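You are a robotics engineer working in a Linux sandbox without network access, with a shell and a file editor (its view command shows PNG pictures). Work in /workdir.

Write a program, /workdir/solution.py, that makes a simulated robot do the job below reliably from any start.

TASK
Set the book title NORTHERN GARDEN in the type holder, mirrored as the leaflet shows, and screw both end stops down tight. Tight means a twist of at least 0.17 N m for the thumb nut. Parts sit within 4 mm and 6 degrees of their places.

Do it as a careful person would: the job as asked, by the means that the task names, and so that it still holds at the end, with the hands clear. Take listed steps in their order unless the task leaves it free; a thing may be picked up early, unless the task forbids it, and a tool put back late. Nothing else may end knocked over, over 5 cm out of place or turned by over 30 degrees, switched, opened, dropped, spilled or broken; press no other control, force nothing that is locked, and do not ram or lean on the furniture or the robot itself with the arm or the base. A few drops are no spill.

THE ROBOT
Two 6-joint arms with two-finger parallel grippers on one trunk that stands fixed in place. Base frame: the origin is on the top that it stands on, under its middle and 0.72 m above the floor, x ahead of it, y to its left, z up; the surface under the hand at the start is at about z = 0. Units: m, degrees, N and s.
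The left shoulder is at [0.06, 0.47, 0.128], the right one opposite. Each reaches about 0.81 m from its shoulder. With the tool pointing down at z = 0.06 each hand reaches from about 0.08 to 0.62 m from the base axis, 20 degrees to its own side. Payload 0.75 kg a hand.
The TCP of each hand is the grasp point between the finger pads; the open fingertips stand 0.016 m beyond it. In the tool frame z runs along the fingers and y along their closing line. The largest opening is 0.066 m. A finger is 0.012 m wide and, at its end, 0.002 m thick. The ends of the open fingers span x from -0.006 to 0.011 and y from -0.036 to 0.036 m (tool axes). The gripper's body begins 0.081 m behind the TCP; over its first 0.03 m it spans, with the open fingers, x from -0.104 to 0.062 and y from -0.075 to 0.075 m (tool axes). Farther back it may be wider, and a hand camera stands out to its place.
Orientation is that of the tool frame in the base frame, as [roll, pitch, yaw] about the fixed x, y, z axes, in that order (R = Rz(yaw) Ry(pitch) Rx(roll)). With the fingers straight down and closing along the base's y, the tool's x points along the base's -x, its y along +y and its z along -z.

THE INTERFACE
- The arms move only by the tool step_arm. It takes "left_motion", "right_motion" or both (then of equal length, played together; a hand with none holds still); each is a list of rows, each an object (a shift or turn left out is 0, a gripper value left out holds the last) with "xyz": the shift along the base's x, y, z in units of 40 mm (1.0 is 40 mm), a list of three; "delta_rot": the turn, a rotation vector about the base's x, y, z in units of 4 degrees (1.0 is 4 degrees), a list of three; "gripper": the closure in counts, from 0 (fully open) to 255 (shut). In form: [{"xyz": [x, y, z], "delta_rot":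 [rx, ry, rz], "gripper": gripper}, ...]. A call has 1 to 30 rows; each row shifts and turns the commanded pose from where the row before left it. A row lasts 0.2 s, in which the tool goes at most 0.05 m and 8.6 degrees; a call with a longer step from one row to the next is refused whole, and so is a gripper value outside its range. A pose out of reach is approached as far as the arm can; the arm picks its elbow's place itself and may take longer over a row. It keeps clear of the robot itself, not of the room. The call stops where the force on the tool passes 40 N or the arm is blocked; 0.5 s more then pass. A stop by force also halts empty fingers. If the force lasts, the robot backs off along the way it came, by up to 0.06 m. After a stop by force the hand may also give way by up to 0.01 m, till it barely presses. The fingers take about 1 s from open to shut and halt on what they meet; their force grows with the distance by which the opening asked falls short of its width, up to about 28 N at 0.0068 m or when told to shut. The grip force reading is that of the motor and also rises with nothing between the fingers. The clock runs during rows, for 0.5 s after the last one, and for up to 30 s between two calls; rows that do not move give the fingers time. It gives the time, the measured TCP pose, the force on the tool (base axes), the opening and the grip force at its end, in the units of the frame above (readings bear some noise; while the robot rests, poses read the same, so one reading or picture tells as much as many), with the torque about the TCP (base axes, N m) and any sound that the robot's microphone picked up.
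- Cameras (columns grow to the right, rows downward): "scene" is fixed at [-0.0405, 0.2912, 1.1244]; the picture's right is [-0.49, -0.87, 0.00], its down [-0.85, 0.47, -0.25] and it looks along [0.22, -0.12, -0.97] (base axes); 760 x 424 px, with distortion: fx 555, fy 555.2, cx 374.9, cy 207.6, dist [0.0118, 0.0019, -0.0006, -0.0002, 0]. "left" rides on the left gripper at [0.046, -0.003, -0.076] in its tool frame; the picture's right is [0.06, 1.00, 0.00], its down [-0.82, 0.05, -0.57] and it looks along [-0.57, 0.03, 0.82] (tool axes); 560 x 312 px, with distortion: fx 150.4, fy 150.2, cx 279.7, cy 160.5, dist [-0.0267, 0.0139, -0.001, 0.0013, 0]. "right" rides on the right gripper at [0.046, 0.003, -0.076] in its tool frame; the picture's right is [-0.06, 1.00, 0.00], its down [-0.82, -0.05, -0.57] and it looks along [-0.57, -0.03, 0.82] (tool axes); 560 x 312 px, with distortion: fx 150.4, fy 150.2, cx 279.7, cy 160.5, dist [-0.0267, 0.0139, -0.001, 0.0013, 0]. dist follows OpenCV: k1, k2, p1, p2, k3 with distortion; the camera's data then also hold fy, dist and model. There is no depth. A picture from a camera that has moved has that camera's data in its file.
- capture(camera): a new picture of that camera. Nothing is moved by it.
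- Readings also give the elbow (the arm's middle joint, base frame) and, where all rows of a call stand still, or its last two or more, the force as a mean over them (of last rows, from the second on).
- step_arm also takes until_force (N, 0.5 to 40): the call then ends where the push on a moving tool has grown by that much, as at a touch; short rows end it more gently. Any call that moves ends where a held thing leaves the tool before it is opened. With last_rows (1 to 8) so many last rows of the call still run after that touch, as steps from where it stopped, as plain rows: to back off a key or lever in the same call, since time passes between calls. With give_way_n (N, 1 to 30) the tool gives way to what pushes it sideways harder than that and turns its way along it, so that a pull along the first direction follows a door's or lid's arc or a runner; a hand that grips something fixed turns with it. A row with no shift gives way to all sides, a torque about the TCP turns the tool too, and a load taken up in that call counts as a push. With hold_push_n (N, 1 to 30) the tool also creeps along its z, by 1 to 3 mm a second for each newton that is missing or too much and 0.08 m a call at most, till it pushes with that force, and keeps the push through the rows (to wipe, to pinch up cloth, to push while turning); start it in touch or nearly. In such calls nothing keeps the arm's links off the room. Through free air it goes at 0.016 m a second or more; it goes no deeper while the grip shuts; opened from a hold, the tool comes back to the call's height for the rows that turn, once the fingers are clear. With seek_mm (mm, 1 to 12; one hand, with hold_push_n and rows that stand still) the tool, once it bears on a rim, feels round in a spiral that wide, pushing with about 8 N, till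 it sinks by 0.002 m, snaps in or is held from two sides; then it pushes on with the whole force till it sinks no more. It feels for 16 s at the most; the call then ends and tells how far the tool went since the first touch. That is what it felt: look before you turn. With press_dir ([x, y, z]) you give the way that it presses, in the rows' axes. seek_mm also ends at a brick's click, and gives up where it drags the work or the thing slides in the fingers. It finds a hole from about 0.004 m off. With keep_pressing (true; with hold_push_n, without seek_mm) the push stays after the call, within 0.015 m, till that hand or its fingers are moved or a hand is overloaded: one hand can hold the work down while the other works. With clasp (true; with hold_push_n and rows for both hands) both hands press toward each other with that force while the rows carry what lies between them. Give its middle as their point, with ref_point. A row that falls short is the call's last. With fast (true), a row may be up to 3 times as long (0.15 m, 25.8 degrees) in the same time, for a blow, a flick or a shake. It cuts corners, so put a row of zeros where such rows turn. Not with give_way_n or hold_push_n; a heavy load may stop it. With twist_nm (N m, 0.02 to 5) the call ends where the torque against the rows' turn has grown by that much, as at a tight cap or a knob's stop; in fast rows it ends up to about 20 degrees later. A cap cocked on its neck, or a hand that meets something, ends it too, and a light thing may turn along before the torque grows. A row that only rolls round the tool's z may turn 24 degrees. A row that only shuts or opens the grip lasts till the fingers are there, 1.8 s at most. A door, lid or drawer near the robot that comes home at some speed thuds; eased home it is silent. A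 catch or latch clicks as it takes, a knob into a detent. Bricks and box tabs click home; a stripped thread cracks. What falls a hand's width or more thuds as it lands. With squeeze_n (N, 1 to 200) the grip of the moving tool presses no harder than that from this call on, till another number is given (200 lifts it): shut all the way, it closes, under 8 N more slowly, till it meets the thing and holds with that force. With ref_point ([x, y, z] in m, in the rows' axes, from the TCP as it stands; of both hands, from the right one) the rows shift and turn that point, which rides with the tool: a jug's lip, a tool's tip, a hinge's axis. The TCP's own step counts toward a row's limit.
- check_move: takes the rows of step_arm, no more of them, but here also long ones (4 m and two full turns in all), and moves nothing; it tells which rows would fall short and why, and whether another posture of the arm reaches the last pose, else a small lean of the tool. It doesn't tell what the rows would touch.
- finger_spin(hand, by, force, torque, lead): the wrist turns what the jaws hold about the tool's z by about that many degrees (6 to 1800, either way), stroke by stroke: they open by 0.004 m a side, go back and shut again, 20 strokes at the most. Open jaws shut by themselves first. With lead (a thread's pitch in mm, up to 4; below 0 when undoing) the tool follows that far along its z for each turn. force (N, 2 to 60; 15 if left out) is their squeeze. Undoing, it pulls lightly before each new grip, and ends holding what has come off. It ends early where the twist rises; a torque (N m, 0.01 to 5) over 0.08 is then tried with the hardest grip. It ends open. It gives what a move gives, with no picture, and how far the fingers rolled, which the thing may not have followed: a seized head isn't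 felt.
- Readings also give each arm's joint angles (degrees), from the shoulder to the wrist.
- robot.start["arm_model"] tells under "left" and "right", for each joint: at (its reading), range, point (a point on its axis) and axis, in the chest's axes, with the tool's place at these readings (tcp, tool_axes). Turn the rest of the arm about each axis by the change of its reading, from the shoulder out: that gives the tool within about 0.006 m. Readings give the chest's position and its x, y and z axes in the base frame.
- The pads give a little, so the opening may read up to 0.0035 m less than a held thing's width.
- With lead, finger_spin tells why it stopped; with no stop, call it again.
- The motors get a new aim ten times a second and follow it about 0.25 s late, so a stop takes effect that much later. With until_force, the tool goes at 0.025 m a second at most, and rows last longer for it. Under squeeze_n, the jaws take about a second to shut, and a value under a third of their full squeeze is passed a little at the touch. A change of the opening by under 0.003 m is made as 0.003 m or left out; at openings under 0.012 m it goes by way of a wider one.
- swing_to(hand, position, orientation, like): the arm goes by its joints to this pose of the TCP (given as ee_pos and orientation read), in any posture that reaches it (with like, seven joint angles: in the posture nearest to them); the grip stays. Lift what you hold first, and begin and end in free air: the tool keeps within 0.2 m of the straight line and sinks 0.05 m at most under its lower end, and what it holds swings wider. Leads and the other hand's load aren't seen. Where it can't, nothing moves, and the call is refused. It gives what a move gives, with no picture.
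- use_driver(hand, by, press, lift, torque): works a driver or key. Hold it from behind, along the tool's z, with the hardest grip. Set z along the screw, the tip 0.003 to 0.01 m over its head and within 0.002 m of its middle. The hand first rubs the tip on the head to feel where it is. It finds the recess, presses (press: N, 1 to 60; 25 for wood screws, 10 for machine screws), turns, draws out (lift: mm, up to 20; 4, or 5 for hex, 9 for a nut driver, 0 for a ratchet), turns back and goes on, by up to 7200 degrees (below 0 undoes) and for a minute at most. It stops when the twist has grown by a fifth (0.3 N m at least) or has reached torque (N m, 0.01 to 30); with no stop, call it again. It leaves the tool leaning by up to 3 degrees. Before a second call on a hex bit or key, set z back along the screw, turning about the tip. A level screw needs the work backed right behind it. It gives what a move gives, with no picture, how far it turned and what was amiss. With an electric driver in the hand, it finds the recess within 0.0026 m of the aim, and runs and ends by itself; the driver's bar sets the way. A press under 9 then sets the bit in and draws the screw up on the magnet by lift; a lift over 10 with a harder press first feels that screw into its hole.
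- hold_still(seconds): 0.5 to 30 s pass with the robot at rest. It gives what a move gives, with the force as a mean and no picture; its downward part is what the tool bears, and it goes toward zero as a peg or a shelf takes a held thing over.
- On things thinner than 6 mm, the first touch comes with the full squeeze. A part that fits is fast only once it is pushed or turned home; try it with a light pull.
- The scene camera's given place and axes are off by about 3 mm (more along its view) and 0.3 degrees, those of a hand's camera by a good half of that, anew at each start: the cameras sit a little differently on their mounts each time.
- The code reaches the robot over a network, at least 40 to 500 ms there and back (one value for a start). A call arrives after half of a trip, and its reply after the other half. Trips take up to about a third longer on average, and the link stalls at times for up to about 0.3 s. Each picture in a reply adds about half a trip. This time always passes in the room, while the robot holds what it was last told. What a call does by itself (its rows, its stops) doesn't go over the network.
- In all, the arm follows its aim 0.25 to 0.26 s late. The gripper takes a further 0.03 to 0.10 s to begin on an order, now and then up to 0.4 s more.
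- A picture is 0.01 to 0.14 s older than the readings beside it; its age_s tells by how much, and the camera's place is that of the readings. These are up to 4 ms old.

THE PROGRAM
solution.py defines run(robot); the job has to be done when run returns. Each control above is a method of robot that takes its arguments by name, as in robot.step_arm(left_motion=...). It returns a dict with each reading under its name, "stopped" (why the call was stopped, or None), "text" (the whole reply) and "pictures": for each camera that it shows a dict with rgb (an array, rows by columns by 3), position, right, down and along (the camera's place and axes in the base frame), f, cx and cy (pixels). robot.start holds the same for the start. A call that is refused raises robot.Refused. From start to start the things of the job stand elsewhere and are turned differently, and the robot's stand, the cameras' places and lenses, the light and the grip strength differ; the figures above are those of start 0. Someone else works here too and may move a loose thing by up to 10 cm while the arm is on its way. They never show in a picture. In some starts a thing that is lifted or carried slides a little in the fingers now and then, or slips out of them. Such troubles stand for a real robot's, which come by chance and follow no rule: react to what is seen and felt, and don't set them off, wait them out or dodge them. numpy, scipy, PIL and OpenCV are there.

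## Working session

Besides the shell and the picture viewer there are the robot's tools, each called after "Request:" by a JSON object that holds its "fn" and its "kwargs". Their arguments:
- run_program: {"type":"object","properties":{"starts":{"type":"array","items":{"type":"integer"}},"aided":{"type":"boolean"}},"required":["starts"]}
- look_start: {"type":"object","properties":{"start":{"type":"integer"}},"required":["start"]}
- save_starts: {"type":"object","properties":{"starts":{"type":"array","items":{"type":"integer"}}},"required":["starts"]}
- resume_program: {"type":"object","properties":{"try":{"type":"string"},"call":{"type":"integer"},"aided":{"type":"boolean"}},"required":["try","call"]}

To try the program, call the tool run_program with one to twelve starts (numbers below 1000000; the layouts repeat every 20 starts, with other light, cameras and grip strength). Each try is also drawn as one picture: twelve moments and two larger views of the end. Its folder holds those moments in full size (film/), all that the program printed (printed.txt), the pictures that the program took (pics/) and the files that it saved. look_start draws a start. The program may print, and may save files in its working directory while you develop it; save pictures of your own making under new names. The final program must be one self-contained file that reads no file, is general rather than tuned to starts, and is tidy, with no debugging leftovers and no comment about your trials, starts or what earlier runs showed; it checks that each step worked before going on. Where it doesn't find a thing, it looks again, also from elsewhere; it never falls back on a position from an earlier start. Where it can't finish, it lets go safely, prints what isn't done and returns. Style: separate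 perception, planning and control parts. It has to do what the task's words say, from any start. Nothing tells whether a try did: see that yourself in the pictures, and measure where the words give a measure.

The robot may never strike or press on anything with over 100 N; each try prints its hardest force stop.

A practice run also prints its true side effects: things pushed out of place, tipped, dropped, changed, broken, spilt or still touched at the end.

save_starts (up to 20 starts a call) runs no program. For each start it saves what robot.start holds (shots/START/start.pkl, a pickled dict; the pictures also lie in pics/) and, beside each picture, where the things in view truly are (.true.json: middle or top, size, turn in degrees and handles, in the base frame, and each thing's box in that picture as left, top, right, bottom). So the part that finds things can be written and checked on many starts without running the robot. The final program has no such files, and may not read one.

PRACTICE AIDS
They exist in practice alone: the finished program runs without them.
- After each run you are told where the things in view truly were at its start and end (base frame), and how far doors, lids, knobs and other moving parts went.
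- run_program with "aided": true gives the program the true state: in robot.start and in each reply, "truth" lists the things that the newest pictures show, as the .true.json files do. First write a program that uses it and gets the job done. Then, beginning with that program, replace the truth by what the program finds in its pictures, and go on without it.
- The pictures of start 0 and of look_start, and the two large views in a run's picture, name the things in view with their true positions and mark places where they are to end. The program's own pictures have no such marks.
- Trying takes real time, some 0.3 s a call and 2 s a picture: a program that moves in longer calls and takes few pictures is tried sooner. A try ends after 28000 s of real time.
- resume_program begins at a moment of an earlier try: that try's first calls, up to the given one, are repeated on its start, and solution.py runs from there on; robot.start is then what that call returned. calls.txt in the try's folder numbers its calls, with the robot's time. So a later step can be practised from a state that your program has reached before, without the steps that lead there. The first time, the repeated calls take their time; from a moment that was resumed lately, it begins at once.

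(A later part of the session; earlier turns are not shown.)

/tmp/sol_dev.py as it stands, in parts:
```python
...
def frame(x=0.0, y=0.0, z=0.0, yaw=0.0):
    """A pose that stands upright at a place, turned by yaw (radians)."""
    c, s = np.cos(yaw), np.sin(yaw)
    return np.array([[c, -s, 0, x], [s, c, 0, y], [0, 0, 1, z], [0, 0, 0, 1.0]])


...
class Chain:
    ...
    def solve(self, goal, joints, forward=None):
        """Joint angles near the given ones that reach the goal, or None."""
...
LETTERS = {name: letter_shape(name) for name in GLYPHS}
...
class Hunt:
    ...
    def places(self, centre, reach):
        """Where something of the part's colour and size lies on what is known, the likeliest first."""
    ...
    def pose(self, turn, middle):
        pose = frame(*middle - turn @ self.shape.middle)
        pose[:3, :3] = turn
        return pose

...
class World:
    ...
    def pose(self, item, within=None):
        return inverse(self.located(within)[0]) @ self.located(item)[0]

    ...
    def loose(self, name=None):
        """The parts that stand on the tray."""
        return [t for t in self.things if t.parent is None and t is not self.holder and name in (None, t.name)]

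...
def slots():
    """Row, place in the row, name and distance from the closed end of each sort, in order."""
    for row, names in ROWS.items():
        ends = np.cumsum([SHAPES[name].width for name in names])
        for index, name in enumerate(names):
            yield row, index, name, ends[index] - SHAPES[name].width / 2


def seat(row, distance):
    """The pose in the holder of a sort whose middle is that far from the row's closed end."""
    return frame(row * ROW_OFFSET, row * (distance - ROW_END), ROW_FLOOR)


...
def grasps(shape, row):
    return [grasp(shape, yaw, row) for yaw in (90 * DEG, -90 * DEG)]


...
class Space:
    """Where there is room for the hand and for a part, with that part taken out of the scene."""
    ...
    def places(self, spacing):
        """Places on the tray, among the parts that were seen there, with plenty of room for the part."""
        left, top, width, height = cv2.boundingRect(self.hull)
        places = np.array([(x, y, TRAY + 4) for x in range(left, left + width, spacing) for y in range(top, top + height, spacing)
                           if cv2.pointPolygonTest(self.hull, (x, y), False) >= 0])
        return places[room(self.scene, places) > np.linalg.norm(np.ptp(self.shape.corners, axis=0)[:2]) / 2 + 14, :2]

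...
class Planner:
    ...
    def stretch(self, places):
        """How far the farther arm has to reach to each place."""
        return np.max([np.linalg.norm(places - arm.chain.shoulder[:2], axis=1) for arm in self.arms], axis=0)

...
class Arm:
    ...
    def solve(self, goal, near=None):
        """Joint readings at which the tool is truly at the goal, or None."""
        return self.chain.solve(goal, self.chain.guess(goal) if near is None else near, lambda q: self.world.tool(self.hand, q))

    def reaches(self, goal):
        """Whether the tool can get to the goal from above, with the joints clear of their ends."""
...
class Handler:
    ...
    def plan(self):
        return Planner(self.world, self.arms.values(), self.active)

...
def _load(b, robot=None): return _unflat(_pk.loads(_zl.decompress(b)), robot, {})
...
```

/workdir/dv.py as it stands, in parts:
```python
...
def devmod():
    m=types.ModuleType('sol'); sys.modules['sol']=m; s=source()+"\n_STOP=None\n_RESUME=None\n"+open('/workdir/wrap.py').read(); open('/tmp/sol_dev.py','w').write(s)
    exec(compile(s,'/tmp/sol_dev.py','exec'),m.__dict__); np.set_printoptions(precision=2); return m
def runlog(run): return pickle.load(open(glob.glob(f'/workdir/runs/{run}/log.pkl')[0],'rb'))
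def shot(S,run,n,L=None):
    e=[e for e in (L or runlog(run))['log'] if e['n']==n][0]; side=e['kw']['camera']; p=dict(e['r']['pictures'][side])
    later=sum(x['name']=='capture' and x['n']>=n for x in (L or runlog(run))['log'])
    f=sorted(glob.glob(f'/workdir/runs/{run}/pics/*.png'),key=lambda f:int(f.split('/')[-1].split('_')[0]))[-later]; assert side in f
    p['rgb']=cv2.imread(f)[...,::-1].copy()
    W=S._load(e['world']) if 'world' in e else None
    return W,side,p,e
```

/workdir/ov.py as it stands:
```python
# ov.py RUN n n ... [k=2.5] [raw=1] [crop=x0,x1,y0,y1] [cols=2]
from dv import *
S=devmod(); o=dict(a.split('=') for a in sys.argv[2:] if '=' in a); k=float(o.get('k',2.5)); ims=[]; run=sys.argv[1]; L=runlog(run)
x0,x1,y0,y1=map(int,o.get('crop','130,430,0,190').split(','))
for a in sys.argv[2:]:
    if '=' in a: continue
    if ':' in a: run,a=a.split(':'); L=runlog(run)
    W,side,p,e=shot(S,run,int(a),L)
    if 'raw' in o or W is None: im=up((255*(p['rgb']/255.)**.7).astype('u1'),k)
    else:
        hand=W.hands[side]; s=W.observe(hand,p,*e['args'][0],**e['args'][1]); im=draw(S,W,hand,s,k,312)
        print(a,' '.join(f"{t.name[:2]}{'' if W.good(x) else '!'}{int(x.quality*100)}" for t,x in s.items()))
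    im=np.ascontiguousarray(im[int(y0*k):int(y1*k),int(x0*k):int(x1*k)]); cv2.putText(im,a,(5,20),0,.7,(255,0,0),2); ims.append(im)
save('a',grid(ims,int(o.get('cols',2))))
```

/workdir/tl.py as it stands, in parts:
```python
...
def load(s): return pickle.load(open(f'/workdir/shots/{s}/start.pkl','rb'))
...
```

View /workdir/v/a.png

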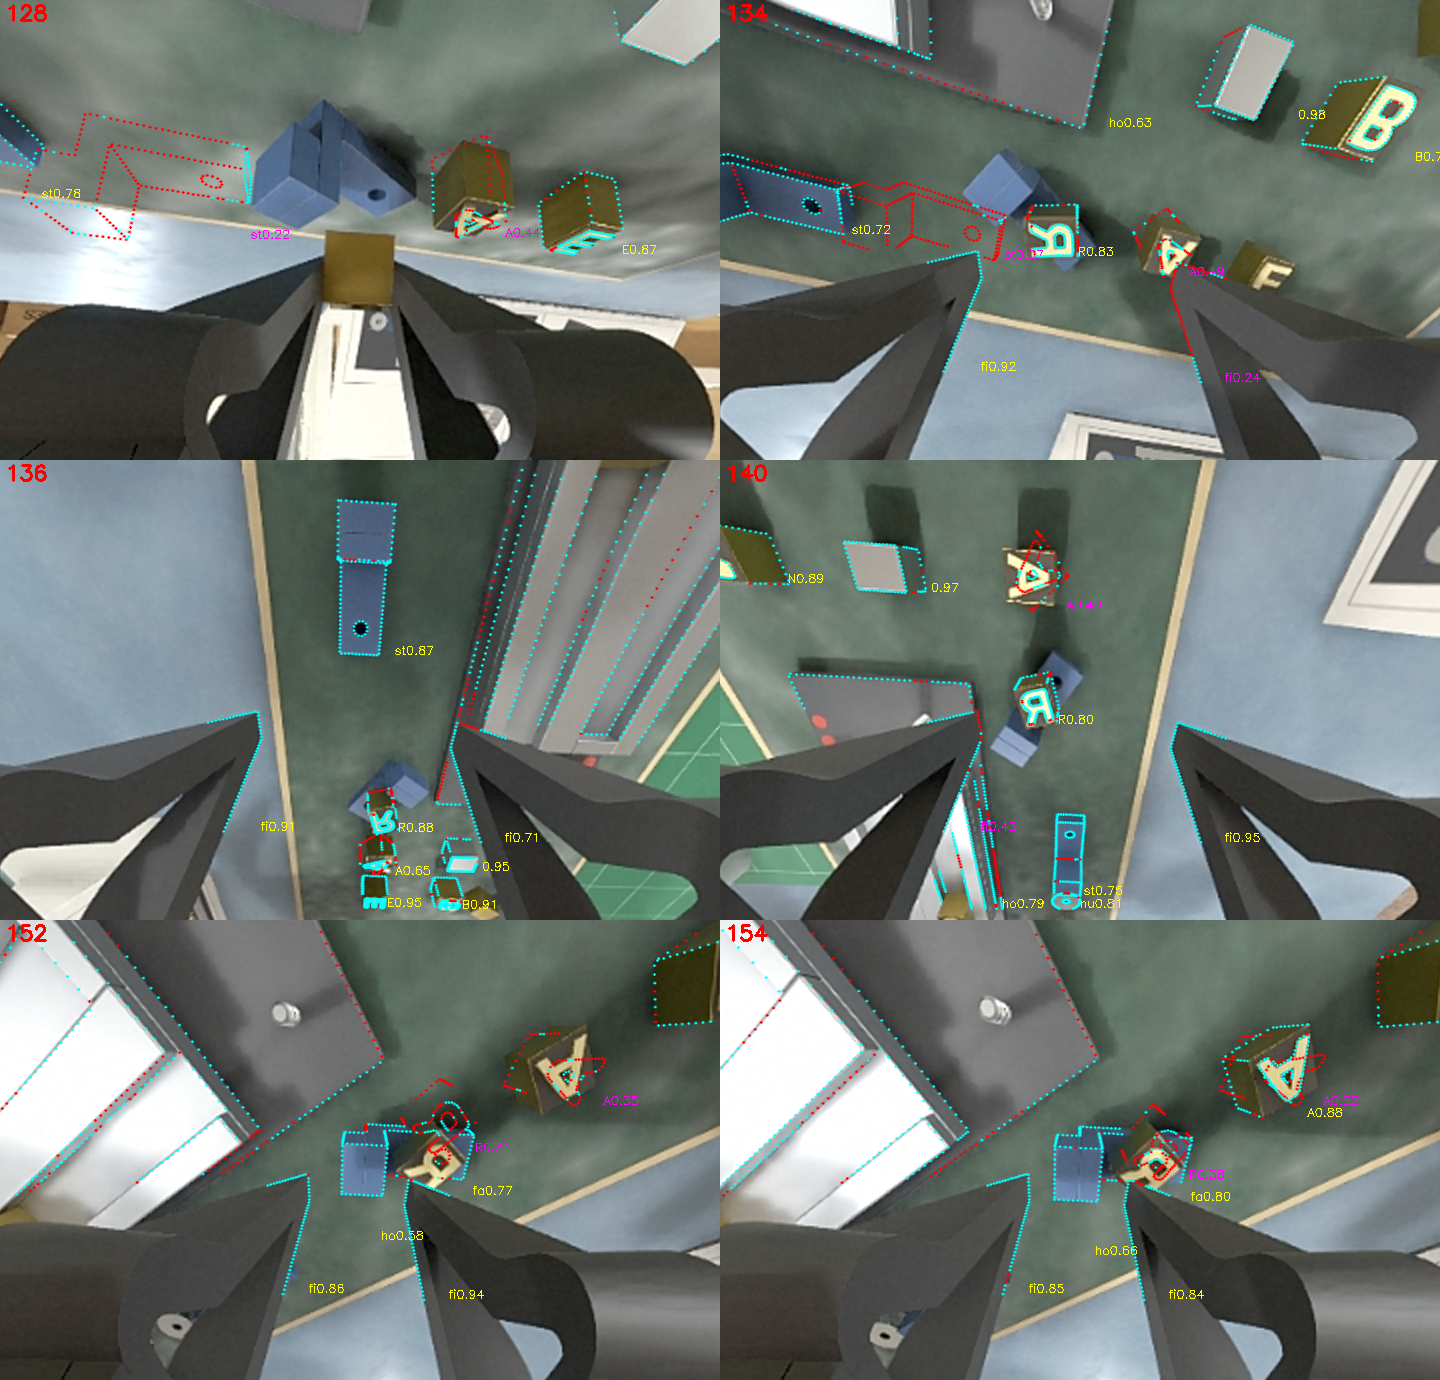

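```bash
cd /workdir; python rt.py 022_start33 | grep -v -e candidate -e grasp -e ' see ' | cut -c1-140 | head -64; echo; python rt.py 022_start34 | grep -v -e candidate -e grasp -e ' see ' | cut -c1-140 | head -12
```

```text
[38] TROUBLE  a part is not where it was
[41] --- search 'N' [ 235.9 -318.5 8. ]
[43] --- N right [ 294.8 -280.3]
[65] DROP 'O' [211.7 -94.2]
[68] --- search 'O' [232. -29.2 84.9]
[118] fitted [209.6 -98.6 27.1] [ 1. -0. 0.2] 0.57 0.33 TRUE [214.0, -101.0, 29.0] yaw -90 tilt 0
[118] faces 0.77C[-0.2 -0. 1. ] 0.62O[-1. 0.1 -0.2] 0.60O[-0.2 -0. 1. ] 0.60O[-1. 0.1 -0.2] 0.59O[ 0.2 0. -1. ]
[123] fitted [ 352.7 -410.2 11.7] [-0.3 -0.7 -0.6] 0.47 0.73 TRUE ?
[123] fitted [ 445.5 -371.3 22.2] [ 0.3 -0. 0.9] 0.49 0.50 TRUE ?
[123] faces 0.55O[ 0.5 0.8 -0. ] 0.55O[ 0.3 -0.2 -0.9] 0.53O[ 0.5 0.8 -0. ] 0.49O[-0.5 -0.8 0. ] 0.49O[ 0.8 -0.5 0.3]
[123] --- shift fallen C right [211.2 -98.6 17. ] [-0. 0.2 1. ] rank 0 pitch 0.00 9.24 9.24 open 21.00 37.00 to [ 191. -219.] 0
[130] width 18.00 21.00
[131] TROUBLE  the arm was stopped on its way: stopped in row 6 (right hand): the held thing left the tool; the commanded pose is now the me
[134] --- shift fallen O right [ 440. -380. 22.7] [ 0.3 -0.9 -0. ] rank 1 pitch 41.96 23.19 23.19 open 23.00 39.00 to [ 311. -299.] 0
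[137] TROUBLE  a part is not where it was
[140] --- search 'C' [ 205.1 -133.9 88.5]
[156] fitted [229.6 -74.1 27.1] [-0. 1. 0.] 0.67 0.77 TRUE [234.0, -77.0, 27.0] yaw 134 tilt 90
[156] faces 0.98O[1. 0.2 0. ] 0.94C[1. 0.2 0. ] 0.86C[1. 0.2 0. ] 0.82O[1. 0.2 0. ] 0.67O[-0.2 1. 0. ]
[156] --- shift fallen O right [219.7 -76.6 27. ] [-0. -1. 0.] rank 1 pitch -14.00 -12.52 -12.52 open 23.00 39.00 to [ 191. -219.] 0
[162] width 22.30 23.00
[166] put [-0.8 -0.9 0.5 -0. -0.1 -0.2] [-0.6 0.6 8.9] 22.30
[170] --- search 'O' [ 182.6 -219.9 22.9]
[186] fitted [ 191.3 -218.4 16.7] [-0. 1. 0.] 0.68 0.69 TRUE [196.0, -222.0, 18.0] yaw -175 tilt 90
[186] faces 1.09O[1. 0.2 0. ] 0.96O[1. 0.2 0. ] 0.62O[ 0. 0. -1.] 0.61O[ 0. 0. -1.] 0.46O[-1. -0.2 -0. ]
[186] --- shift fallen O right [ 181.4 -220.6 16.3] [0. 1. 0.] rank 0 pitch -31.98 42.00 55.71 open 21.00 37.00 to [ 191. -219.] 90
[192] width 20.30 21.00
[197] put [ 1.3 0. 0.3 -0.1 0.3 -0.1] [ 0.7 -1.7 5.6] 20.30
[201] --- O right [ 191.7 -221.3]
[295] DROP 'R' [236.9 272.5]
[298] --- search 'R' [235.6 188.7 82.6]
[302] --- R left [237.5 272. ]
[324] DROP 'N' [238.9 92.3]
[327] --- search 'N' [234.7 79.2 83.3]
[343] fitted [289.9 95.8 18.8] [ 1. 0. -0.] 0.65 0.85 TRUE [293.0, 92.0, 19.0] yaw -95 tilt 90
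[343] faces 0.69N[-1. 0.1 0. ] 0.62N[-0. -0. -1.] 0.57N[-0. -0. -1.] 0.52N[-1. 0.1 0. ] 0.43N[ 1. -0.1 -0. ]
[343] --- shift fallen N left [300.1 94.9 18.3] [-1. 0. 0.] rank 1 pitch 0.00 -2.56 -2.56 open 18.10 34.10 to [311. 161.] 0
[349] width 16.80 18.10
[353] put [-1.1 -1.3 2.4 0.2 -0.5 0.1] [-0.2 0.2 10.6] 16.80
[357] --- search 'N' [323.5 157.8 23.4]
[373] fitted [311.4 158.5 18.9] [ 0. -0. 1.] 0.66 0.77 TRUE [315.0, 155.0, 19.0] yaw -95 tilt 90
[373] faces 1.05N[-1. 0.1 0. ] 0.63N[-0. 0. -1.] 0.56N[-0. 0. -1.] 0.47N[-0.1 -1. -0. ] 0.42N[ 1. -0.1 -0. ]
[373] --- shift fallen N left [321.6 157.6 18.8] [-1. -0. 0.] rank 0 pitch -32.00 42.00 57.60 open 18.10 34.10 to [311. 161.] 180
[379] width 16.80 18.10
[384] put [1.5 0.3 0.4 0.1 0.2 0. ] [-1.8 -0.6 6.9] 16.80
[388] --- N left [171.4 203.7]
[425] DROP 'N' [305.4 152.9]
[428] --- N left [307.4 157.6]
[539] DROP ' ' [213.7 58.6]
[542] --- search ' ' [196.3 -23. 87.8]
[557] fitted [178.2 141.5 25.3] [ 1. -0.3 0.1] 0.36 0.74 TRUE ?
[563] fitted [ 105.6 -142.9 4.3] [-0.2 0.4 -0.9] 0.34 0.92 TRUE ?
[605] fitted [225.9 140.2 18.5] [-0.1 0.7 -0.7] 0.40 0.77 TRUE ?
[608] fitted [444.9 271.7 32.8] [-0.1 0.8 0.6] 0.48 0.75 TRUE ?
[608] --- shift fallen left [452.7 272.8 26.5] [-0.1 0.8 0.6] rank 0 pitch -31.94 19.29 19.29 open 21.00 37.00 to [311. 281.] 0
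[613] TROUBLE  a part is not where it was
[616] --- search ' ' [452.8 270.7 29. ]
[655] fitted [ 110.1 -146.6 16.5] [-0.1 0.1 -1. ] 0.31 0.88 TRUE ?
[661] fitted [ 109.9 -254.7 12.4] [ 1. -0. -0.2] 0.31 0.85 TRUE ?
[664] fitted [452.3 263.8 34.7] [-0.7 -0.7 -0.1] 0.52 0.85 TRUE ?
[664] --- shift fallen left [452.1 253.9 36.1] [-0.7 -0.7 -0.1] rank 1 pitch -24.74 22.02 22.02 open 20.00 36.00 to [311. 261.] 0
[666] TROUBLE  a part is not where it was
[669] --- search ' ' [452.1 253.9 36.1]
[707] fitted [109.1 -88.2 13. ] [-0.8 0. 0.6] 0.29 0.74 TRUE ?
[717] fitted [177.4 144.3 24.8] [-1. -0.2 0. ] 0.40 0.79 TRUE ?

[72] TROUBLE  a part is not where it was
[75] --- R left [194.9 327.4]
[311] DROP 'G' [ 167.9 -269. ]
[314] --- search 'G' [ 178.7 -184.9 83.8]
[318] --- G right [ 166.6 -266.8]
[335] TROUBLE  the part is out of reach
[338] TROUBLE  the part is out of reach
[341] TROUBLE  the part is out of reach
[344] TROUBLE  the part is out of reach
[347] TROUBLE  the part is out of reach
[350] TROUBLE  the part is out of reach
[353] TROUBLE  the part is out of reach
```

```bash
cd /workdir; python rt.py 022_start36 | grep -v -e candidate -e grasp -e ' see ' -e faces -e width -e search| cut -c1-140 | head -50; echo; python rt.py 022_start37 | grep -v -e candidate -e grasp -e ' see ' -e faces -e width -e search -e ' put '| cut -c1-140 | head -50
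```

```text
[197] DROP ' ' [181.4 181.2]
[217] fitted [191.7 111.8 25. ] [-0. -1. -0.] 0.68 0.71 TRUE ?
[217] --- shift fallen left [187.5 102.7 25.3] [-0. -1. -0.] rank 0 pitch -31.99 42.00 59.38 open 21.00 37.00 to [306. 157.] -60
[229] put [ 0.7 -0.5 0.2 0.2 0.1 -0.1] [-2.2 2.6 5.8] 20.10
[233] --- left [232.4 197.2]
[241] DROP ' ' [196.9 72.4]
[260] fitted [243. -53.8 65.8] [-0.5 -0.7 0.5] 0.44 0.24 TRUE [241.0, -45.0, 43.0] yaw -90 tilt 0
[266] fitted [101. -80. 0.2] [-0.6 -0.5 0.6] 0.37 0.81 TRUE ?
[275] fitted [230.4 74.4 69.1] [-0. -1. -0.] 0.47 0.11 TRUE [241.0, 74.0, 43.0] yaw -90 tilt 0
[275] --- left [301.8 155.7]
[337] TROUBLE  a sort does not go into its row
[342] put [ 0.9 -0.2 -0.1 0.1 0.3 0.2] [0.6 0.6 9.3] 20.10
[346] --- E left [176. 175.5]
[353] DROP 'E' [187.7 84.3]
[368] fitted [165. 110.7 24.6] [-0. 1. 0.] 0.73 0.62 TRUE [172.0, 114.0, 25.0] yaw 178 tilt 90
[368] --- shift fallen E left [161.2 101.1 24.3] [-0. -1. 0.] rank 0 pitch -32.00 42.00 56.29 open 21.00 37.00 to [186. 177.] 90
[380] put [-0.1 -0.3 0.5 -0.2 0.2 0. ] [-0.1 1. 6.7] 20.10
[384] --- E left [189.6 175.2]
[392] DROP 'E' [195. 49.9]
[409] fitted [143.1 9.8 16.2] [-0. 1. 0.1] 0.63 0.57 TRUE [150.0, 13.0, 16.0] yaw -77 tilt 90
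[409] --- shift fallen E right [141. -0.2 15.8] [0.1 1. 0. ] rank 1 pitch -13.99 -7.58 -7.58 open 23.00 39.00 to [ 186. -163.] 30
[424] put [ 0.7 -0. 0. 0. 0.4 -0. ] [-0.6 -0.2 7. ] 22.40
[444] fitted [ 187.1 -165.3 15.3] [-0. 1. 0.1] 0.68 0.67 TRUE [193.0, -162.0, 16.0] yaw 37 tilt 90
[444] --- shift fallen E right [ 190.3 -175. 15. ] [0.1 1. 0. ] rank 1 pitch -0.00 3.49 3.49 open 23.00 39.00 to [ 186. -183.] 0
[454] put [ 0.7 -1.5 0.7 0.2 0. 0.3] [-1.9 -1.3 15.1] 22.40
[474] fitted [ 186.4 -182.6 15.6] [ 0. 1. -0.] 0.67 0.69 TRUE [192.0, -179.0, 16.0] yaw 38 tilt 90
[474] --- shift fallen E right [ 189.8 -192.3 15.4] [0. 1. 0.] rank 1 pitch 0.00 1.70 1.70 open 23.00 39.00 to [ 186. -183.] 0
[485] put [ 0.3 -1.2 0.2 0.4 0. 0. ] [-1. -0.4 15.2] 22.40
[505] fitted [ 186.5 -182.8 15.6] [-0. -1. -0.] 0.67 0.67 TRUE [192.0, -179.0, 16.0] yaw 38 tilt 90
[505] --- shift fallen E right [ 190. -192.4 15.3] [0. 1. 0.] rank 1 pitch 0.00 -2.07 -2.07 open 21.00 37.00 to [ 186. -183.] 0
[516] put [ 1.2 0.6 2.7 -0.4 0.4 0.1] [-0.3 -1.4 14.3] 20.10
[536] fitted [ 187.8 -180.5 15.4] [-0. -1. -0.] 0.67 0.67 TRUE [194.0, -177.0, 16.0] yaw 38 tilt 90
[536] --- shift fallen E right [ 191.6 -190.1 14.9] [0. 1. 0.] rank 1 pitch -0.00 -2.80 -2.80 open 21.00 37.00 to [ 186. -183.] 0
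[547] put [ 1.1 1. 2.9 -0.4 0.2 0.4] [ 0.4 -2.8 14.4] 20.10
[567] fitted [ 187.1 -180.7 15.6] [-0. 1. 0.] 0.67 0.67 TRUE [193.0, -177.0, 16.0] yaw 38 tilt 90
[567] --- shift fallen E right [ 191.1 -190.2 15.4] [0. 1. 0.] rank 1 pitch 0.00 1.78 1.78 open 23.00 39.00 to [ 186. -183.] 0
[581] put [ 0.8 -0.7 0.7 0.2 0.4 -0.4] [0.7 0.2 7.9] 22.40
[601] fitted [ 186.6 -182.7 15.6] [ 0. 1. -0.] 0.66 0.69 TRUE [193.0, -179.0, 16.0] yaw 38 tilt 90
[601] --- shift fallen E right [ 190.5 -192.1 15.3] [0. 1. 0.] rank 1 pitch -0.00 -1.71 -1.71 open 21.00 37.00 to [ 186. -183.] 0
[612] put [ 0.7 1.3 3.3 -0.3 0.3 0.1] [-1.2 -2.5 18.6] 20.10
[632] fitted [ 187.4 -181.2 15.9] [-0. 1. 0.1] 0.65 0.70 TRUE [194.0, -178.0, 16.0] yaw 38 tilt 90
[632] --- shift fallen E right [ 191.3 -190.6 15.6] [0.1 1. 0. ] rank 1 pitch -0.00 3.68 3.68 open 23.00 39.00 to [ 186. -183.] 0
[643] put [ 0.6 -0.5 0.2 0.1 0.1 -0.1] [ 0.6 0.2 11.7] 22.40
[663] fitted [ 186.6 -182.7 15.4] [ 0.1 1. -0. ] 0.66 0.69 TRUE [193.0, -180.0, 16.0] yaw 38 tilt 90
[663] --- shift fallen E right [ 190.4 -192.2 14.6] [0. 1. 0.1] rank 1 pitch -0.00 -4.29 -4.29 open 21.00 37.00 to [ 186. -183.] 0
[674] put [ 0.8 0.2 1.7 -0.2 0. 0. ] [-0.3 1.5 11.8] 20.10
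[694] fitted [ 186.9 -182. 15.7] [ 0. -1. 0.1] 0.66 0.68 TRUE [194.0, -179.0, 16.0] yaw 38 tilt 90
[694] --- shift fallen E right [ 190.8 -191.5 15.6] [0.1 1. 0. ] rank 1 pitch 0.00 4.06 4.06 open 23.00 39.00 to [ 186. -183.] 0
[705] put [ 0.7 -2.2 0.4 0.2 0.3 -0. ] [-1.5 -0.7 14.1] 22.40
[725] fitted [ 186.2 -181.6 15.3] [-0. 1. 0.] 0.66 0.69 TRUE [193.0, -179.0, 16.0] yaw 38 tilt 90

[43] DROP 'N' [242.6 -98.5]
[62] fitted [ 250.9 -153. 15.8] [-0. -1. -0.] 0.71 0.62 TRUE [249.0, -151.0, 17.0] yaw 113 tilt 90
[62] --- shift fallen N right [ 241. -150.3 15.7] [0. 1. 0.] rank 1 pitch 0.00 2.65 2.65 open 23.00 39.00 to [ 295. -264.] 0
[93] fitted [ 295.7 -263.2 16.4] [ 0. -1. -0.] 0.70 0.66 TRUE [294.0, -261.0, 17.0] yaw 176 tilt 90
[93] --- shift fallen N right [ 285.8 -260.6 16.1] [-0. 1. 0.] rank 1 pitch 0.00 -1.48 -1.48 open 23.00 39.00 to [ 295. -264.] 0
[124] fitted [ 296.5 -263.4 16.2] [ 0. -1. -0.] 0.71 0.66 TRUE [295.0, -261.0, 17.0] yaw 176 tilt 90
[124] --- shift fallen N right [ 286.6 -260.7 16.1] [-0. 1. 0.] rank 1 pitch 0.00 -1.64 -1.64 open 23.00 39.00 to [ 295. -264.] 0
[154] fitted [ 295.7 -263.1 16.6] [ 0. 1. -0.1] 0.70 0.67 TRUE [294.0, -260.0, 17.0] yaw 176 tilt 90
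[154] --- shift fallen N right [ 285.8 -260.3 16.7] [-0.1 1. -0. ] rank 1 pitch 0.00 -3.08 -3.08 open 23.00 39.00 to [ 295. -264.] 0
[184] fitted [ 295.4 -262.7 16.3] [-0. -1. 0.] 0.71 0.67 TRUE [293.0, -260.0, 17.0] yaw 176 tilt 90
[184] --- shift fallen N right [ 285.6 -259.7 16.1] [-0. 1. 0.] rank 1 pitch -0.00 -0.89 -0.89 open 21.00 37.00 to [ 295. -264.] 0
[212] fitted [ 297.1 -263.9 16.4] [-0. -1. 0.] 0.70 0.65 TRUE [295.0, -261.0, 17.0] yaw 175 tilt 90
[212] --- shift fallen N right [ 287.4 -260.8 16.1] [-0. 1. 0.] rank 1 pitch -0.00 -1.72 -1.72 open 21.00 37.00 to [ 295. -264.] 0
[242] fitted [ 295.5 -264.2 16.9] [ 0. -1. -0.] 0.70 0.66 TRUE [293.0, -261.0, 17.0] yaw 175 tilt 90
[242] --- shift fallen N right [ 285.8 -260.9 16.5] [-0. 1. 0.] rank 1 pitch -0.00 -2.64 -2.64 open 21.00 37.00 to [ 295. -264.] 0
[272] fitted [ 295.6 -263.6 16.8] [-0. -1. 0.] 0.70 0.65 TRUE [293.0, -261.0, 17.0] yaw 175 tilt 90
[272] --- shift fallen N right [ 285.9 -260.3 17. ] [ 0. 1. -0.] rank 1 pitch -0.00 1.05 1.05 open 21.00 37.00 to [ 295. -264.] 0
[286] --- N left [245.6 347.9]
[296] DROP 'N' [245.5 280.1]
[316] fitted [ 295.2 -264. 16.7] [-0. -1. 0.] 0.70 0.66 TRUE [292.0, -261.0, 17.0] yaw 175 tilt 90
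[316] --- shift fallen N right [ 285.5 -260.6 16.7] [ 0. 1. -0.] rank 1 pitch -0.00 0.14 0.14 open 23.00 39.00 to [ 295. -264.] 0
[356] fitted [ 296.8 -262.8 16.4] [-0. -1. 0.] 0.71 0.65 TRUE [294.0, -260.0, 17.0] yaw 175 tilt 90
[356] --- shift fallen N right [ 287.1 -259.4 16.6] [ 0. 1. -0.] rank 1 pitch 0.00 1.12 1.12 open 21.00 37.00 to [ 295. -264.] 0
[388] fitted [ 295.6 -263.6 16.9] [ 0. 1. -0.] 0.70 0.65 TRUE [293.0, -261.0, 17.0] yaw 175 tilt 90
[388] --- shift fallen N right [ 285.9 -260.1 16.6] [0. 1. 0.] rank 1 pitch -0.00 -1.33 -1.33 open 21.00 37.00 to [ 295. -264.] 0
[416] fitted [ 296. -263.4 16.6] [-0. -1. -0.] 0.70 0.66 TRUE [293.0, -260.0, 17.0] yaw 174 tilt 90
[416] --- shift fallen N right [ 286.5 -259.6 17. ] [-0. 1. -0.] rank 1 pitch 0.00 2.18 2.18 open 21.00 37.00 to [ 295. -264.] 0
[447] fitted [ 294.7 -263.3 16.3] [ 0. -1. 0.] 0.70 0.66 TRUE [292.0, -260.0, 17.0] yaw 174 tilt 90
[447] --- shift fallen N right [ 285.2 -259.5 16.7] [-0. 1. -0.] rank 1 pitch 0.00 -2.01 -2.01 open 23.00 39.00 to [ 295. -264.] 0
[477] fitted [ 295.2 -263.2 16.7] [-0. -1. 0.] 0.70 0.64 TRUE [292.0, -260.0, 17.0] yaw 174 tilt 90
[477] --- shift fallen N right [ 285.7 -259.5 16.8] [ 0. 1. -0.] rank 1 pitch -0.00 0.71 0.71 open 23.00 39.00 to [ 295. -264.] 0
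[507] fitted [ 295.3 -263. 16.5] [-0. -1. -0.] 0.70 0.66 TRUE [293.0, -260.0, 17.0] yaw 174 tilt 90
[507] --- shift fallen N right [ 285.8 -259.1 16.9] [-0. 1. -0.] rank 1 pitch -0.00 2.08 2.08 open 21.00 37.00 to [ 295. -264.] 0
[537] fitted [ 295.8 -263.6 16.3] [ 0. -1. 0.] 0.71 0.66 TRUE [293.0, -260.0, 17.0] yaw 174 tilt 90
[537] --- N left [180.7 196.8]
[547] DROP 'N' [192.7 153.3]
[550] --- shift fallen N right [ 286.4 -259.6 16.7] [-0. 1. -0.] rank 1 pitch -0.00 2.66 2.66 open 21.00 37.00 to [ 295. -264.] 0
[595] fitted [ 295.4 -264.7 16.7] [ 0. -1. 0.] 0.70 0.65 TRUE [293.0, -261.0, 17.0] yaw 174 tilt 90
[595] --- shift fallen N right [ 285.9 -260.7 17.2] [-0. 1. -0.] rank 1 pitch -0.00 2.79 2.79 open 21.00 37.00 to [ 295. -264.] 0
[625] fitted [ 294.9 -262.7 16.4] [-0. -1. -0.] 0.70 0.66 TRUE [292.0, -259.0, 17.0] yaw 173 tilt 90
[625] --- shift fallen N right [ 285.4 -258.8 16.9] [-0. 1. -0.] rank 1 pitch -0.00 2.53 2.53 open 21.00 37.00 to [ 295. -264.] 0
[655] fitted [ 295.4 -262.9 16.4] [0. 1. 0.] 0.70 0.66 TRUE [292.0, -260.0, 17.0] yaw 174 tilt 90
[655] --- shift fallen N right [ 285.8 -259.3 16.7] [ 0. 1. -0.] rank 1 pitch -0.00 1.94 1.94 open 23.00 39.00 to [ 295. -264.] 0
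[685] fitted [ 295.9 -264.1 16.3] [ 0. -1. -0.] 0.70 0.65 TRUE [293.0, -261.0, 17.0] yaw 174 tilt 90
[685] --- shift fallen N right [ 286.3 -260.6 16.4] [ 0. 1. -0.] rank 1 pitch -0.00 0.99 0.99 open 23.00 39.00 to [ 295. -264.] 0
[716] fitted [ 296.9 -262.7 16.3] [ 0. -1. -0.] 0.70 0.64 TRUE [293.0, -259.0, 17.0] yaw 174 tilt 90
[716] --- shift fallen N right [ 287.2 -259.3 16.2] [-0. 1. 0.] rank 1 pitch 0.00 -1.04 -1.04 open 23.00 39.00 to [ 295. -264.] 0
[746] fitted [ 296.3 -264.9 16.6] [-0. 1. -0.] 0.70 0.64 TRUE [293.0, -261.0, 17.0] yaw 175 tilt 90
[746] --- shift fallen N right [ 286.5 -261.8 16.8] [ 0. 1. -0.] rank 1 pitch -0.00 1.39 1.39 open 23.00 39.00 to [ 295. -264.] 0
[777] fitted [ 295.9 -263.1 16.7] [-0. 1. -0.] 0.71 0.64 TRUE [292.0, -259.0, 17.0] yaw 176 tilt 90
```

```bash
cd /workdir; export OMP_NUM_THREADS=1 OPENBLAS_NUM_THREADS=1; python ov.py 022_start33 544 546 548 550 022_start36:246 248 250 252 raw=1 k=2 crop=160,400,0,190 cols=3
```

```text
Traceback (most recent call last):
  File "/workdir/ov.py", line 8, in <module>
    W,side,p,e=shot(S,run,int(a),L)
               ~~~~^^^^^^^^^^^^^^^^
  File "/workdir/dv.py", line 24, in shot
    e=[e for e in (L or runlog(run))['log'] if e['n']==n][0]; side=e['kw']['camera']; p=dict(e['r']['pictures'][side])
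                                                                   ~~~~~~~^^^^^^^^^^
KeyError: 'camera'
```

View /workdir/v/a.png

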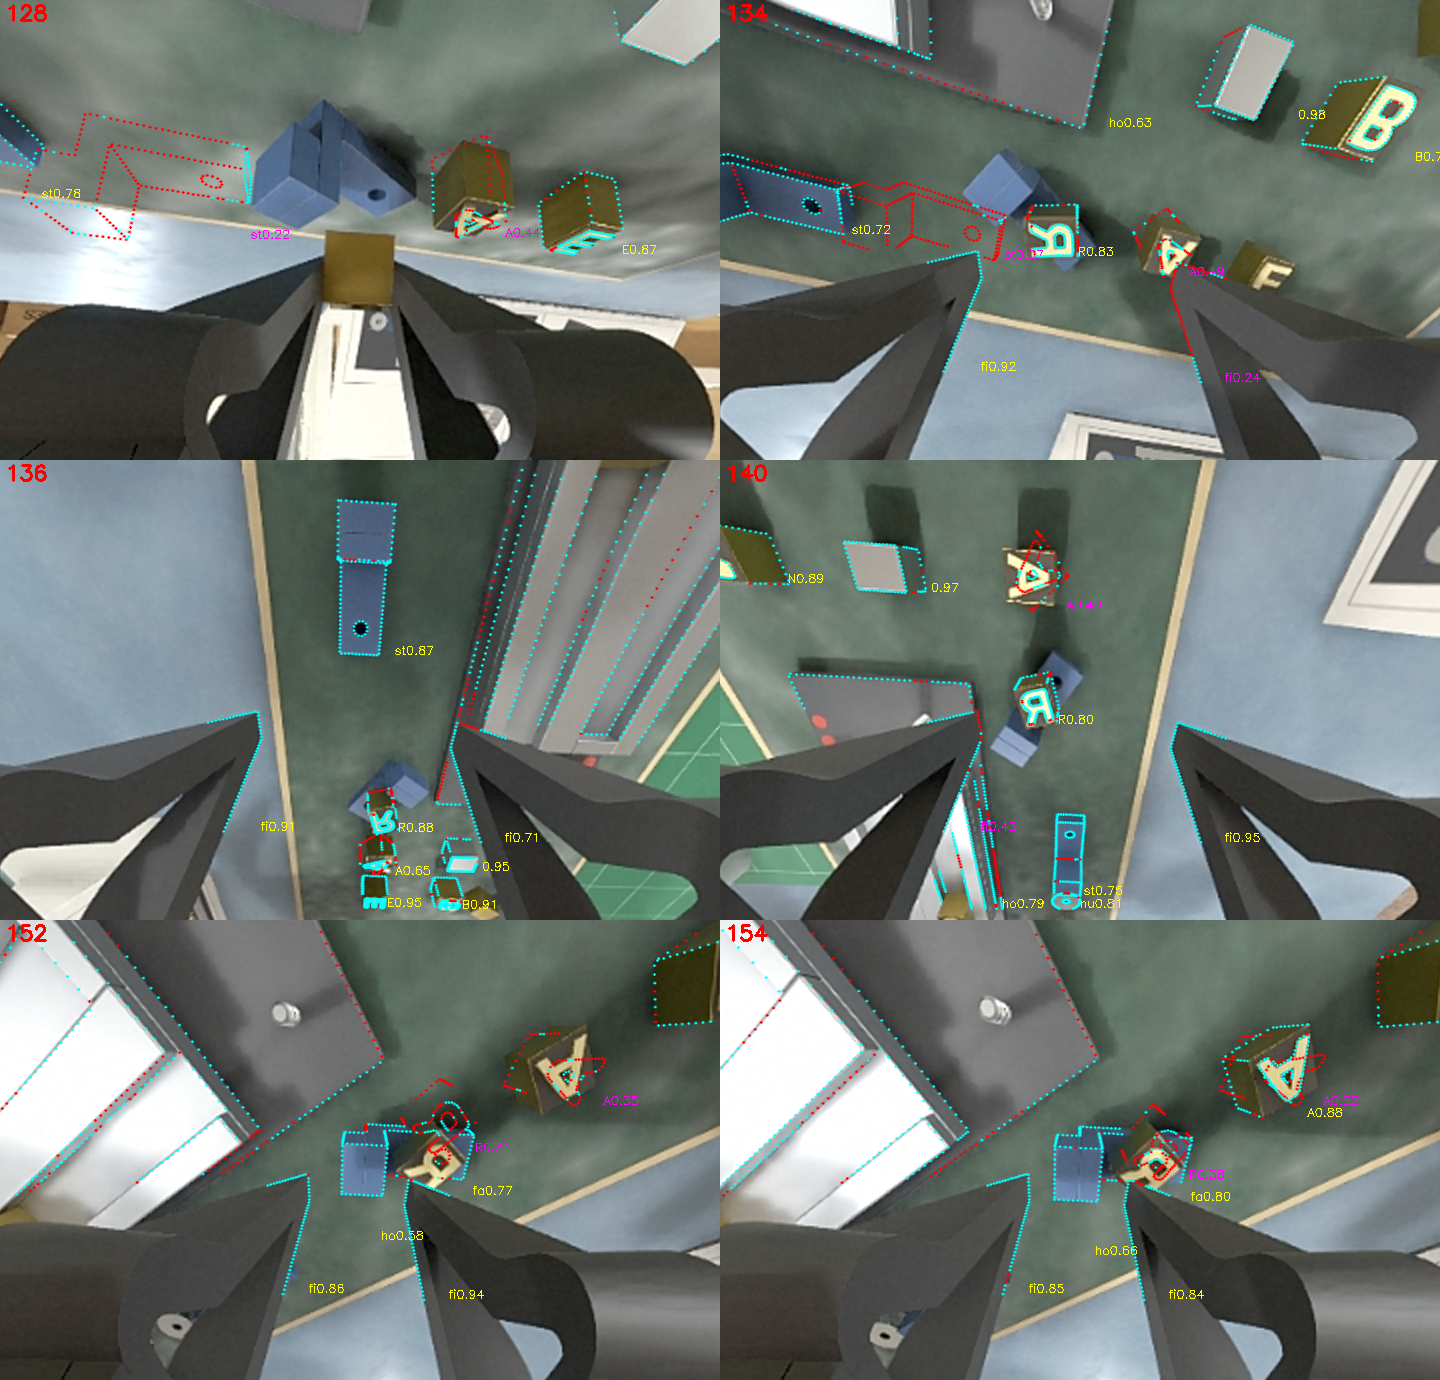

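```bash
cd /workdir; export OMP_NUM_THREADS=1 OPENBLAS_NUM_THREADS=1; sed -i "s/    W,side,p,e=shot(S,run,int(a),L)/    a=str(min(e['n'] for e in L['log'] if e['n']>=int(a) and e['name']=='capture')); W,side,p,e=shot(S,run,int(a),L)/" ov.py; rm v/a.png; python ov.py 022_start33 544 546 548 022_start36:246 248 250 raw=1 k=2 crop=160,400,0,190 cols=3
```

```text
(no output)
```

View /workdir/v/a.png

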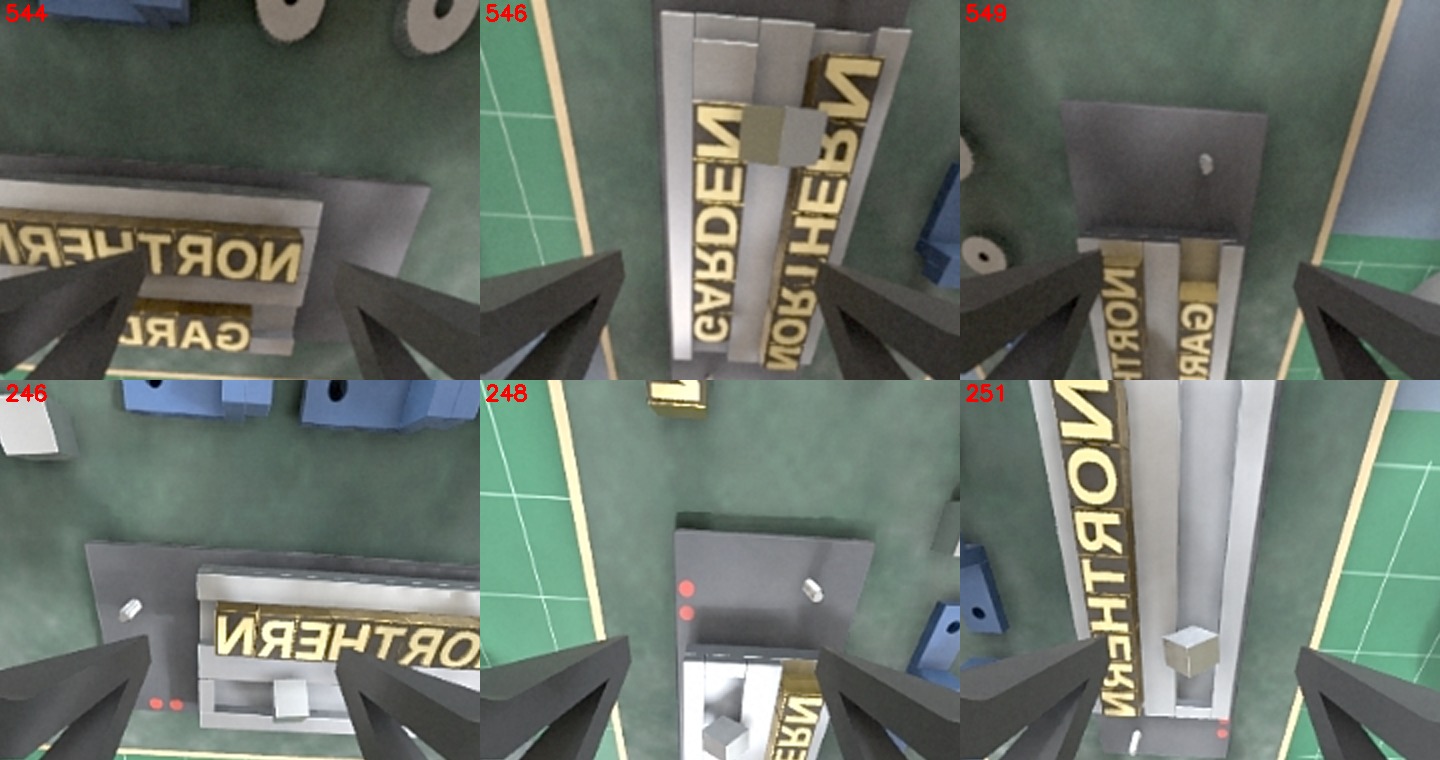

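```bash
cd /workdir; export OMP_NUM_THREADS=1 OPENBLAS_NUM_THREADS=1; cat > t1.py <<'E'
from dv import *
S=devmod()
L=runlog('022_start35'); W,_,_,_=shot(S,'022_start35',158,L)
print([(t.name,W.pose(t)[:3,3].round(),t.seen,t.missed) for t in W.things if np.linalg.norm(W.pose(t)[:2,3]-[192,-163])<30])
L=runlog('022_start34'); n,ck=[c for c in L['ck'] if c[0]>=335][0]
J=S._load(ck); W=J.world; t=W.loose(' ')[0]; print(W.pose(t)[:3,3],len(W.loose(' ')))
row,index,name,d=list(S.slots())[-1]; goal=W.pose(W.holder)@S.seat(row,d); print(goal[:3,3])
for a in J.arms.values():
    for h in S.grasps(t.shape,row):
        print(a.side,[(a.reaches(p@h), None if a.solve(p@h) is None else np.degrees(a.solve(p@h)).round()) for p in (W.pose(t),goal)])
sp=S.Space(W,t); pl=sp.places(10); pl=pl[np.argsort(4*J.plan.stretch(pl)+np.linalg.norm(pl-W.pose(t)[:2,3],axis=1))][:25]; print(pl.tolist())
for a in J.arms.values(): print(a.side,[int(any(a.reaches(S.frame(*p,8)@h) for h in S.grasps(t.shape,row))) for p in pl])
print({S.LETTERS[k].name:S.LETTERS[k].width for k in S.LETTERS})
E
python t1.py
```

```text
[]
[237.48 197.38   8.  ] 1
[195.42 -47.63  31.2 ]
left [(True, array([ 58.,   6., 122.,  -3.,  51., 147.])), (False, array([ 76.,  41.,  60.,  -3.,  79., 165.]))]
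left [(True, array([ 58.,   7., 121.,  -3.,  52., -33.])), (False, array([ 76.,  42.,  58.,  -3.,  80., -15.]))]
right [(False, None), (True, array([ 73.,  23.,  91.,   0.,  64., -19.]))]
right [(False, None), (True, array([ 73.,  22.,  93.,  -0.,  63., 161.]))]
[[198.0, 176.0], [208.0, 176.0], [188.0, 176.0], [218.0, 176.0], [178.0, 176.0], [228.0, 176.0], [238.0, 176.0], [248.0, 176.0], [298.0, 146.0], [208.0, 186.0], [218.0, 186.0], [198.0, 186.0], [228.0, 186.0], [188.0, 186.0], [178.0, 186.0], [238.0, 186.0], [258.0, 176.0], [308.0, 146.0], [248.0, 186.0], [268.0, 176.0], [298.0, 156.0], [228.0, 196.0], [218.0, 196.0], [208.0, 196.0], [238.0, 196.0]]
left [1, 1, 1, 1, 1, 1, 1, 1, 1, 1, 1, 1, 1, 1, 1, 1, 1, 1, 1, 1, 1, 1, 1, 1, 1]
right [0, 0, 0, 0, 0, 0, 0, 0, 0, 0, 0, 0, 0, 0, 0, 0, 0, 0, 0, 0, 0, 0, 0, 0, 0]
{'A': 18.6, 'B': 16.8, 'C': 17.7, 'D': 17.6, 'E': 14.8, 'F': 14.6, 'G': 18.3, 'H': 17.4, 'N': 18.1, 'O': 19.3, 'P': 15.8, 'R': 17.1, 'T': 16.2}
```

```bash
cd /workdir; export OMP_NUM_THREADS=1 OPENBLAS_NUM_THREADS=1; cat > t1.py <<'E'
from dv import *
S=devmod()
L=runlog('022_start35')
for n in [e['n'] for e in L['log'] if 'world' in e and 145<e['n']<250][::5]:
    W,_,_,_=shot(S,'022_start35',n,L)
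    print(n,[(t.name,W.pose(t)[:3,3].round(),t.seen,t.missed) for t in W.things if np.linalg.norm(W.pose(t)[:2,3]-[192,-163])<30])
E
python t1.py; rm v/a.png; python ov.py 022_start35 156 158 k=3 crop=160,400,0,190 cols=2
```

```text
150 []
160 [(' ', array([ 192., -164.,    8.]), 1, 0)]
170 [(' ', array([ 193., -164.,    8.]), 3, 0)]
181 [(' ', array([ 193., -163.,    8.]), 5, 0)]
191 [(' ', array([ 193., -163.,    8.]), 5, 0)]
205 [(' ', array([ 193., -163.,    8.]), 5, 0)]
215 [(' ', array([ 193., -163.,    8.]), 5, 0)]
225 [(' ', array([ 192., -164.,    8.]), 6, 0)]
236 [(' ', array([ 192., -163.,    8.]), 9, 0)]
246 [(' ', array([ 192., -163.,    8.]), 9, 0)]
156 ho76 nu83 D87 P97 F81 R82 fi74 fi67
158 ho65 nu92 D97 P91 E95 G91 fi81 fi94  92
```

View /workdir/v/a.png

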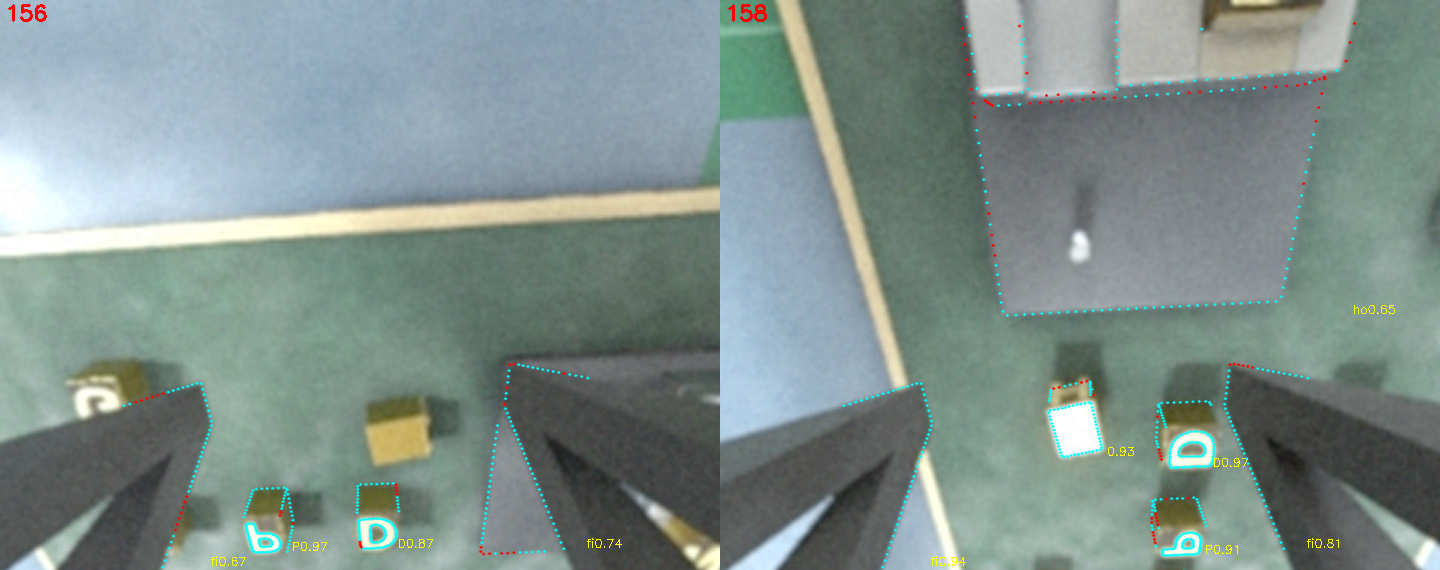

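```bash
cd /workdir; cat ft.py | head -40; python - <<'E'
import pickle
for k in range(1,7):
    D=pickle.load(open(f'/workdir/drops_020_start{k}.pkl','rb'))
    if k==1: print(type(D),type(D[0]),D[0].keys() if hasattr(D[0],'keys') else [type(x) for x in D[0]])
    break
E
```

```text
# ft.py START[:k] ... : fit fallen parts in the ring views
from dv import *
S=devmod(); ims=[]
def hunt(d):
    vs=d['views']; H=S.Hunt(S.FALLEN[d['name']],[(S.SHAPES[n],p) for n,p in vs[-1]['things']])
    for v in vs:
        V=S.View(v['pic']); V.blocked=v['blocked']; H.add(V,v['cam'])
    return H
if __name__=='__main__':
  for a in sys.argv[1:]:
    s=a.split(':')[0]; D=pickle.load(open(f'drops_020_start{s}.pkl','rb'))
    for k in ([int(x) for x in a.split(':')[1].split(',')] if ':' in a else D):
        d=D[k]
        if len(d['views'])<3: continue
        t0=time.time(); H=hunt(d); off=[p for n,p in d['views'][-1]['things'] if n=='holder'][0][:3,3]-(220,15,8); off[2]=0
        c=H.places(d['place']+off,40,H.pictures[1:]); c1=H.places(d['drop'],150,H.pictures[:1])
        if not len(c): print(s,k,repr(d['name']),'NONE'); continue
        c=c[np.linalg.norm((c-d['place']-off)[:,:2],axis=1).argmin()]
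        pose,e,col=H.fit(c,H.pictures); mid=S.apply(pose,H.shape.middle)
        tr=min(d['true'],key=lambda t:np.linalg.norm(np.array(t[0])*1000-d['place'])) if d['true'] else None
        print(s,k,repr(d['name']),len(H.pictures),f'e{e:.2f} c{col:.2f}','cand',c-off-d['place'],'mid',mid-off-d['place'],'up',np.abs(pose[2,:3]),tr and tr[2:], 'first',len(c1),[int(np.linalg.norm((x-mid)[:2])) for x in c1][:5],f'{time.time()-t0:.1f}s')
        row=[]
        for V,back,tint in H.pictures[:7]:
            u=V.project(S.apply(back,[mid]))[0].astype(int).clip(0,[559,311]); K=3
            im=up(cv2.copyMakeBorder((255*(V.rgb/255.)**.7).astype('u1'),30,30,30,30,0)[u[1]:u[1]+60,u[0]:u[0]+60],K)
            pts=H.shape.points[~S.hidden(S.inverse(back@pose)[:3,3],H.shape.points,H.shape.boxes)]
            for q in V.project(S.apply(back@pose,pts)): cv2.circle(im,tuple(int(round(x*4)) for x in (q-u+30.5)*K-.5),3,(255,0,0),-1,cv2.LINE_AA,2)
            cv2.putText(im,f"{s}:{k}{d['name']}",(2,14),0,.5,(255,255,255)); row.append(im)
        ims+=row+[0*row[0]]*(7-len(row))
  save('a',grid(ims[:7*8],7))
<class 'dict'> <class 'dict'> dict_keys(['name', 'drop', 'views', 'true', 'place'])
```

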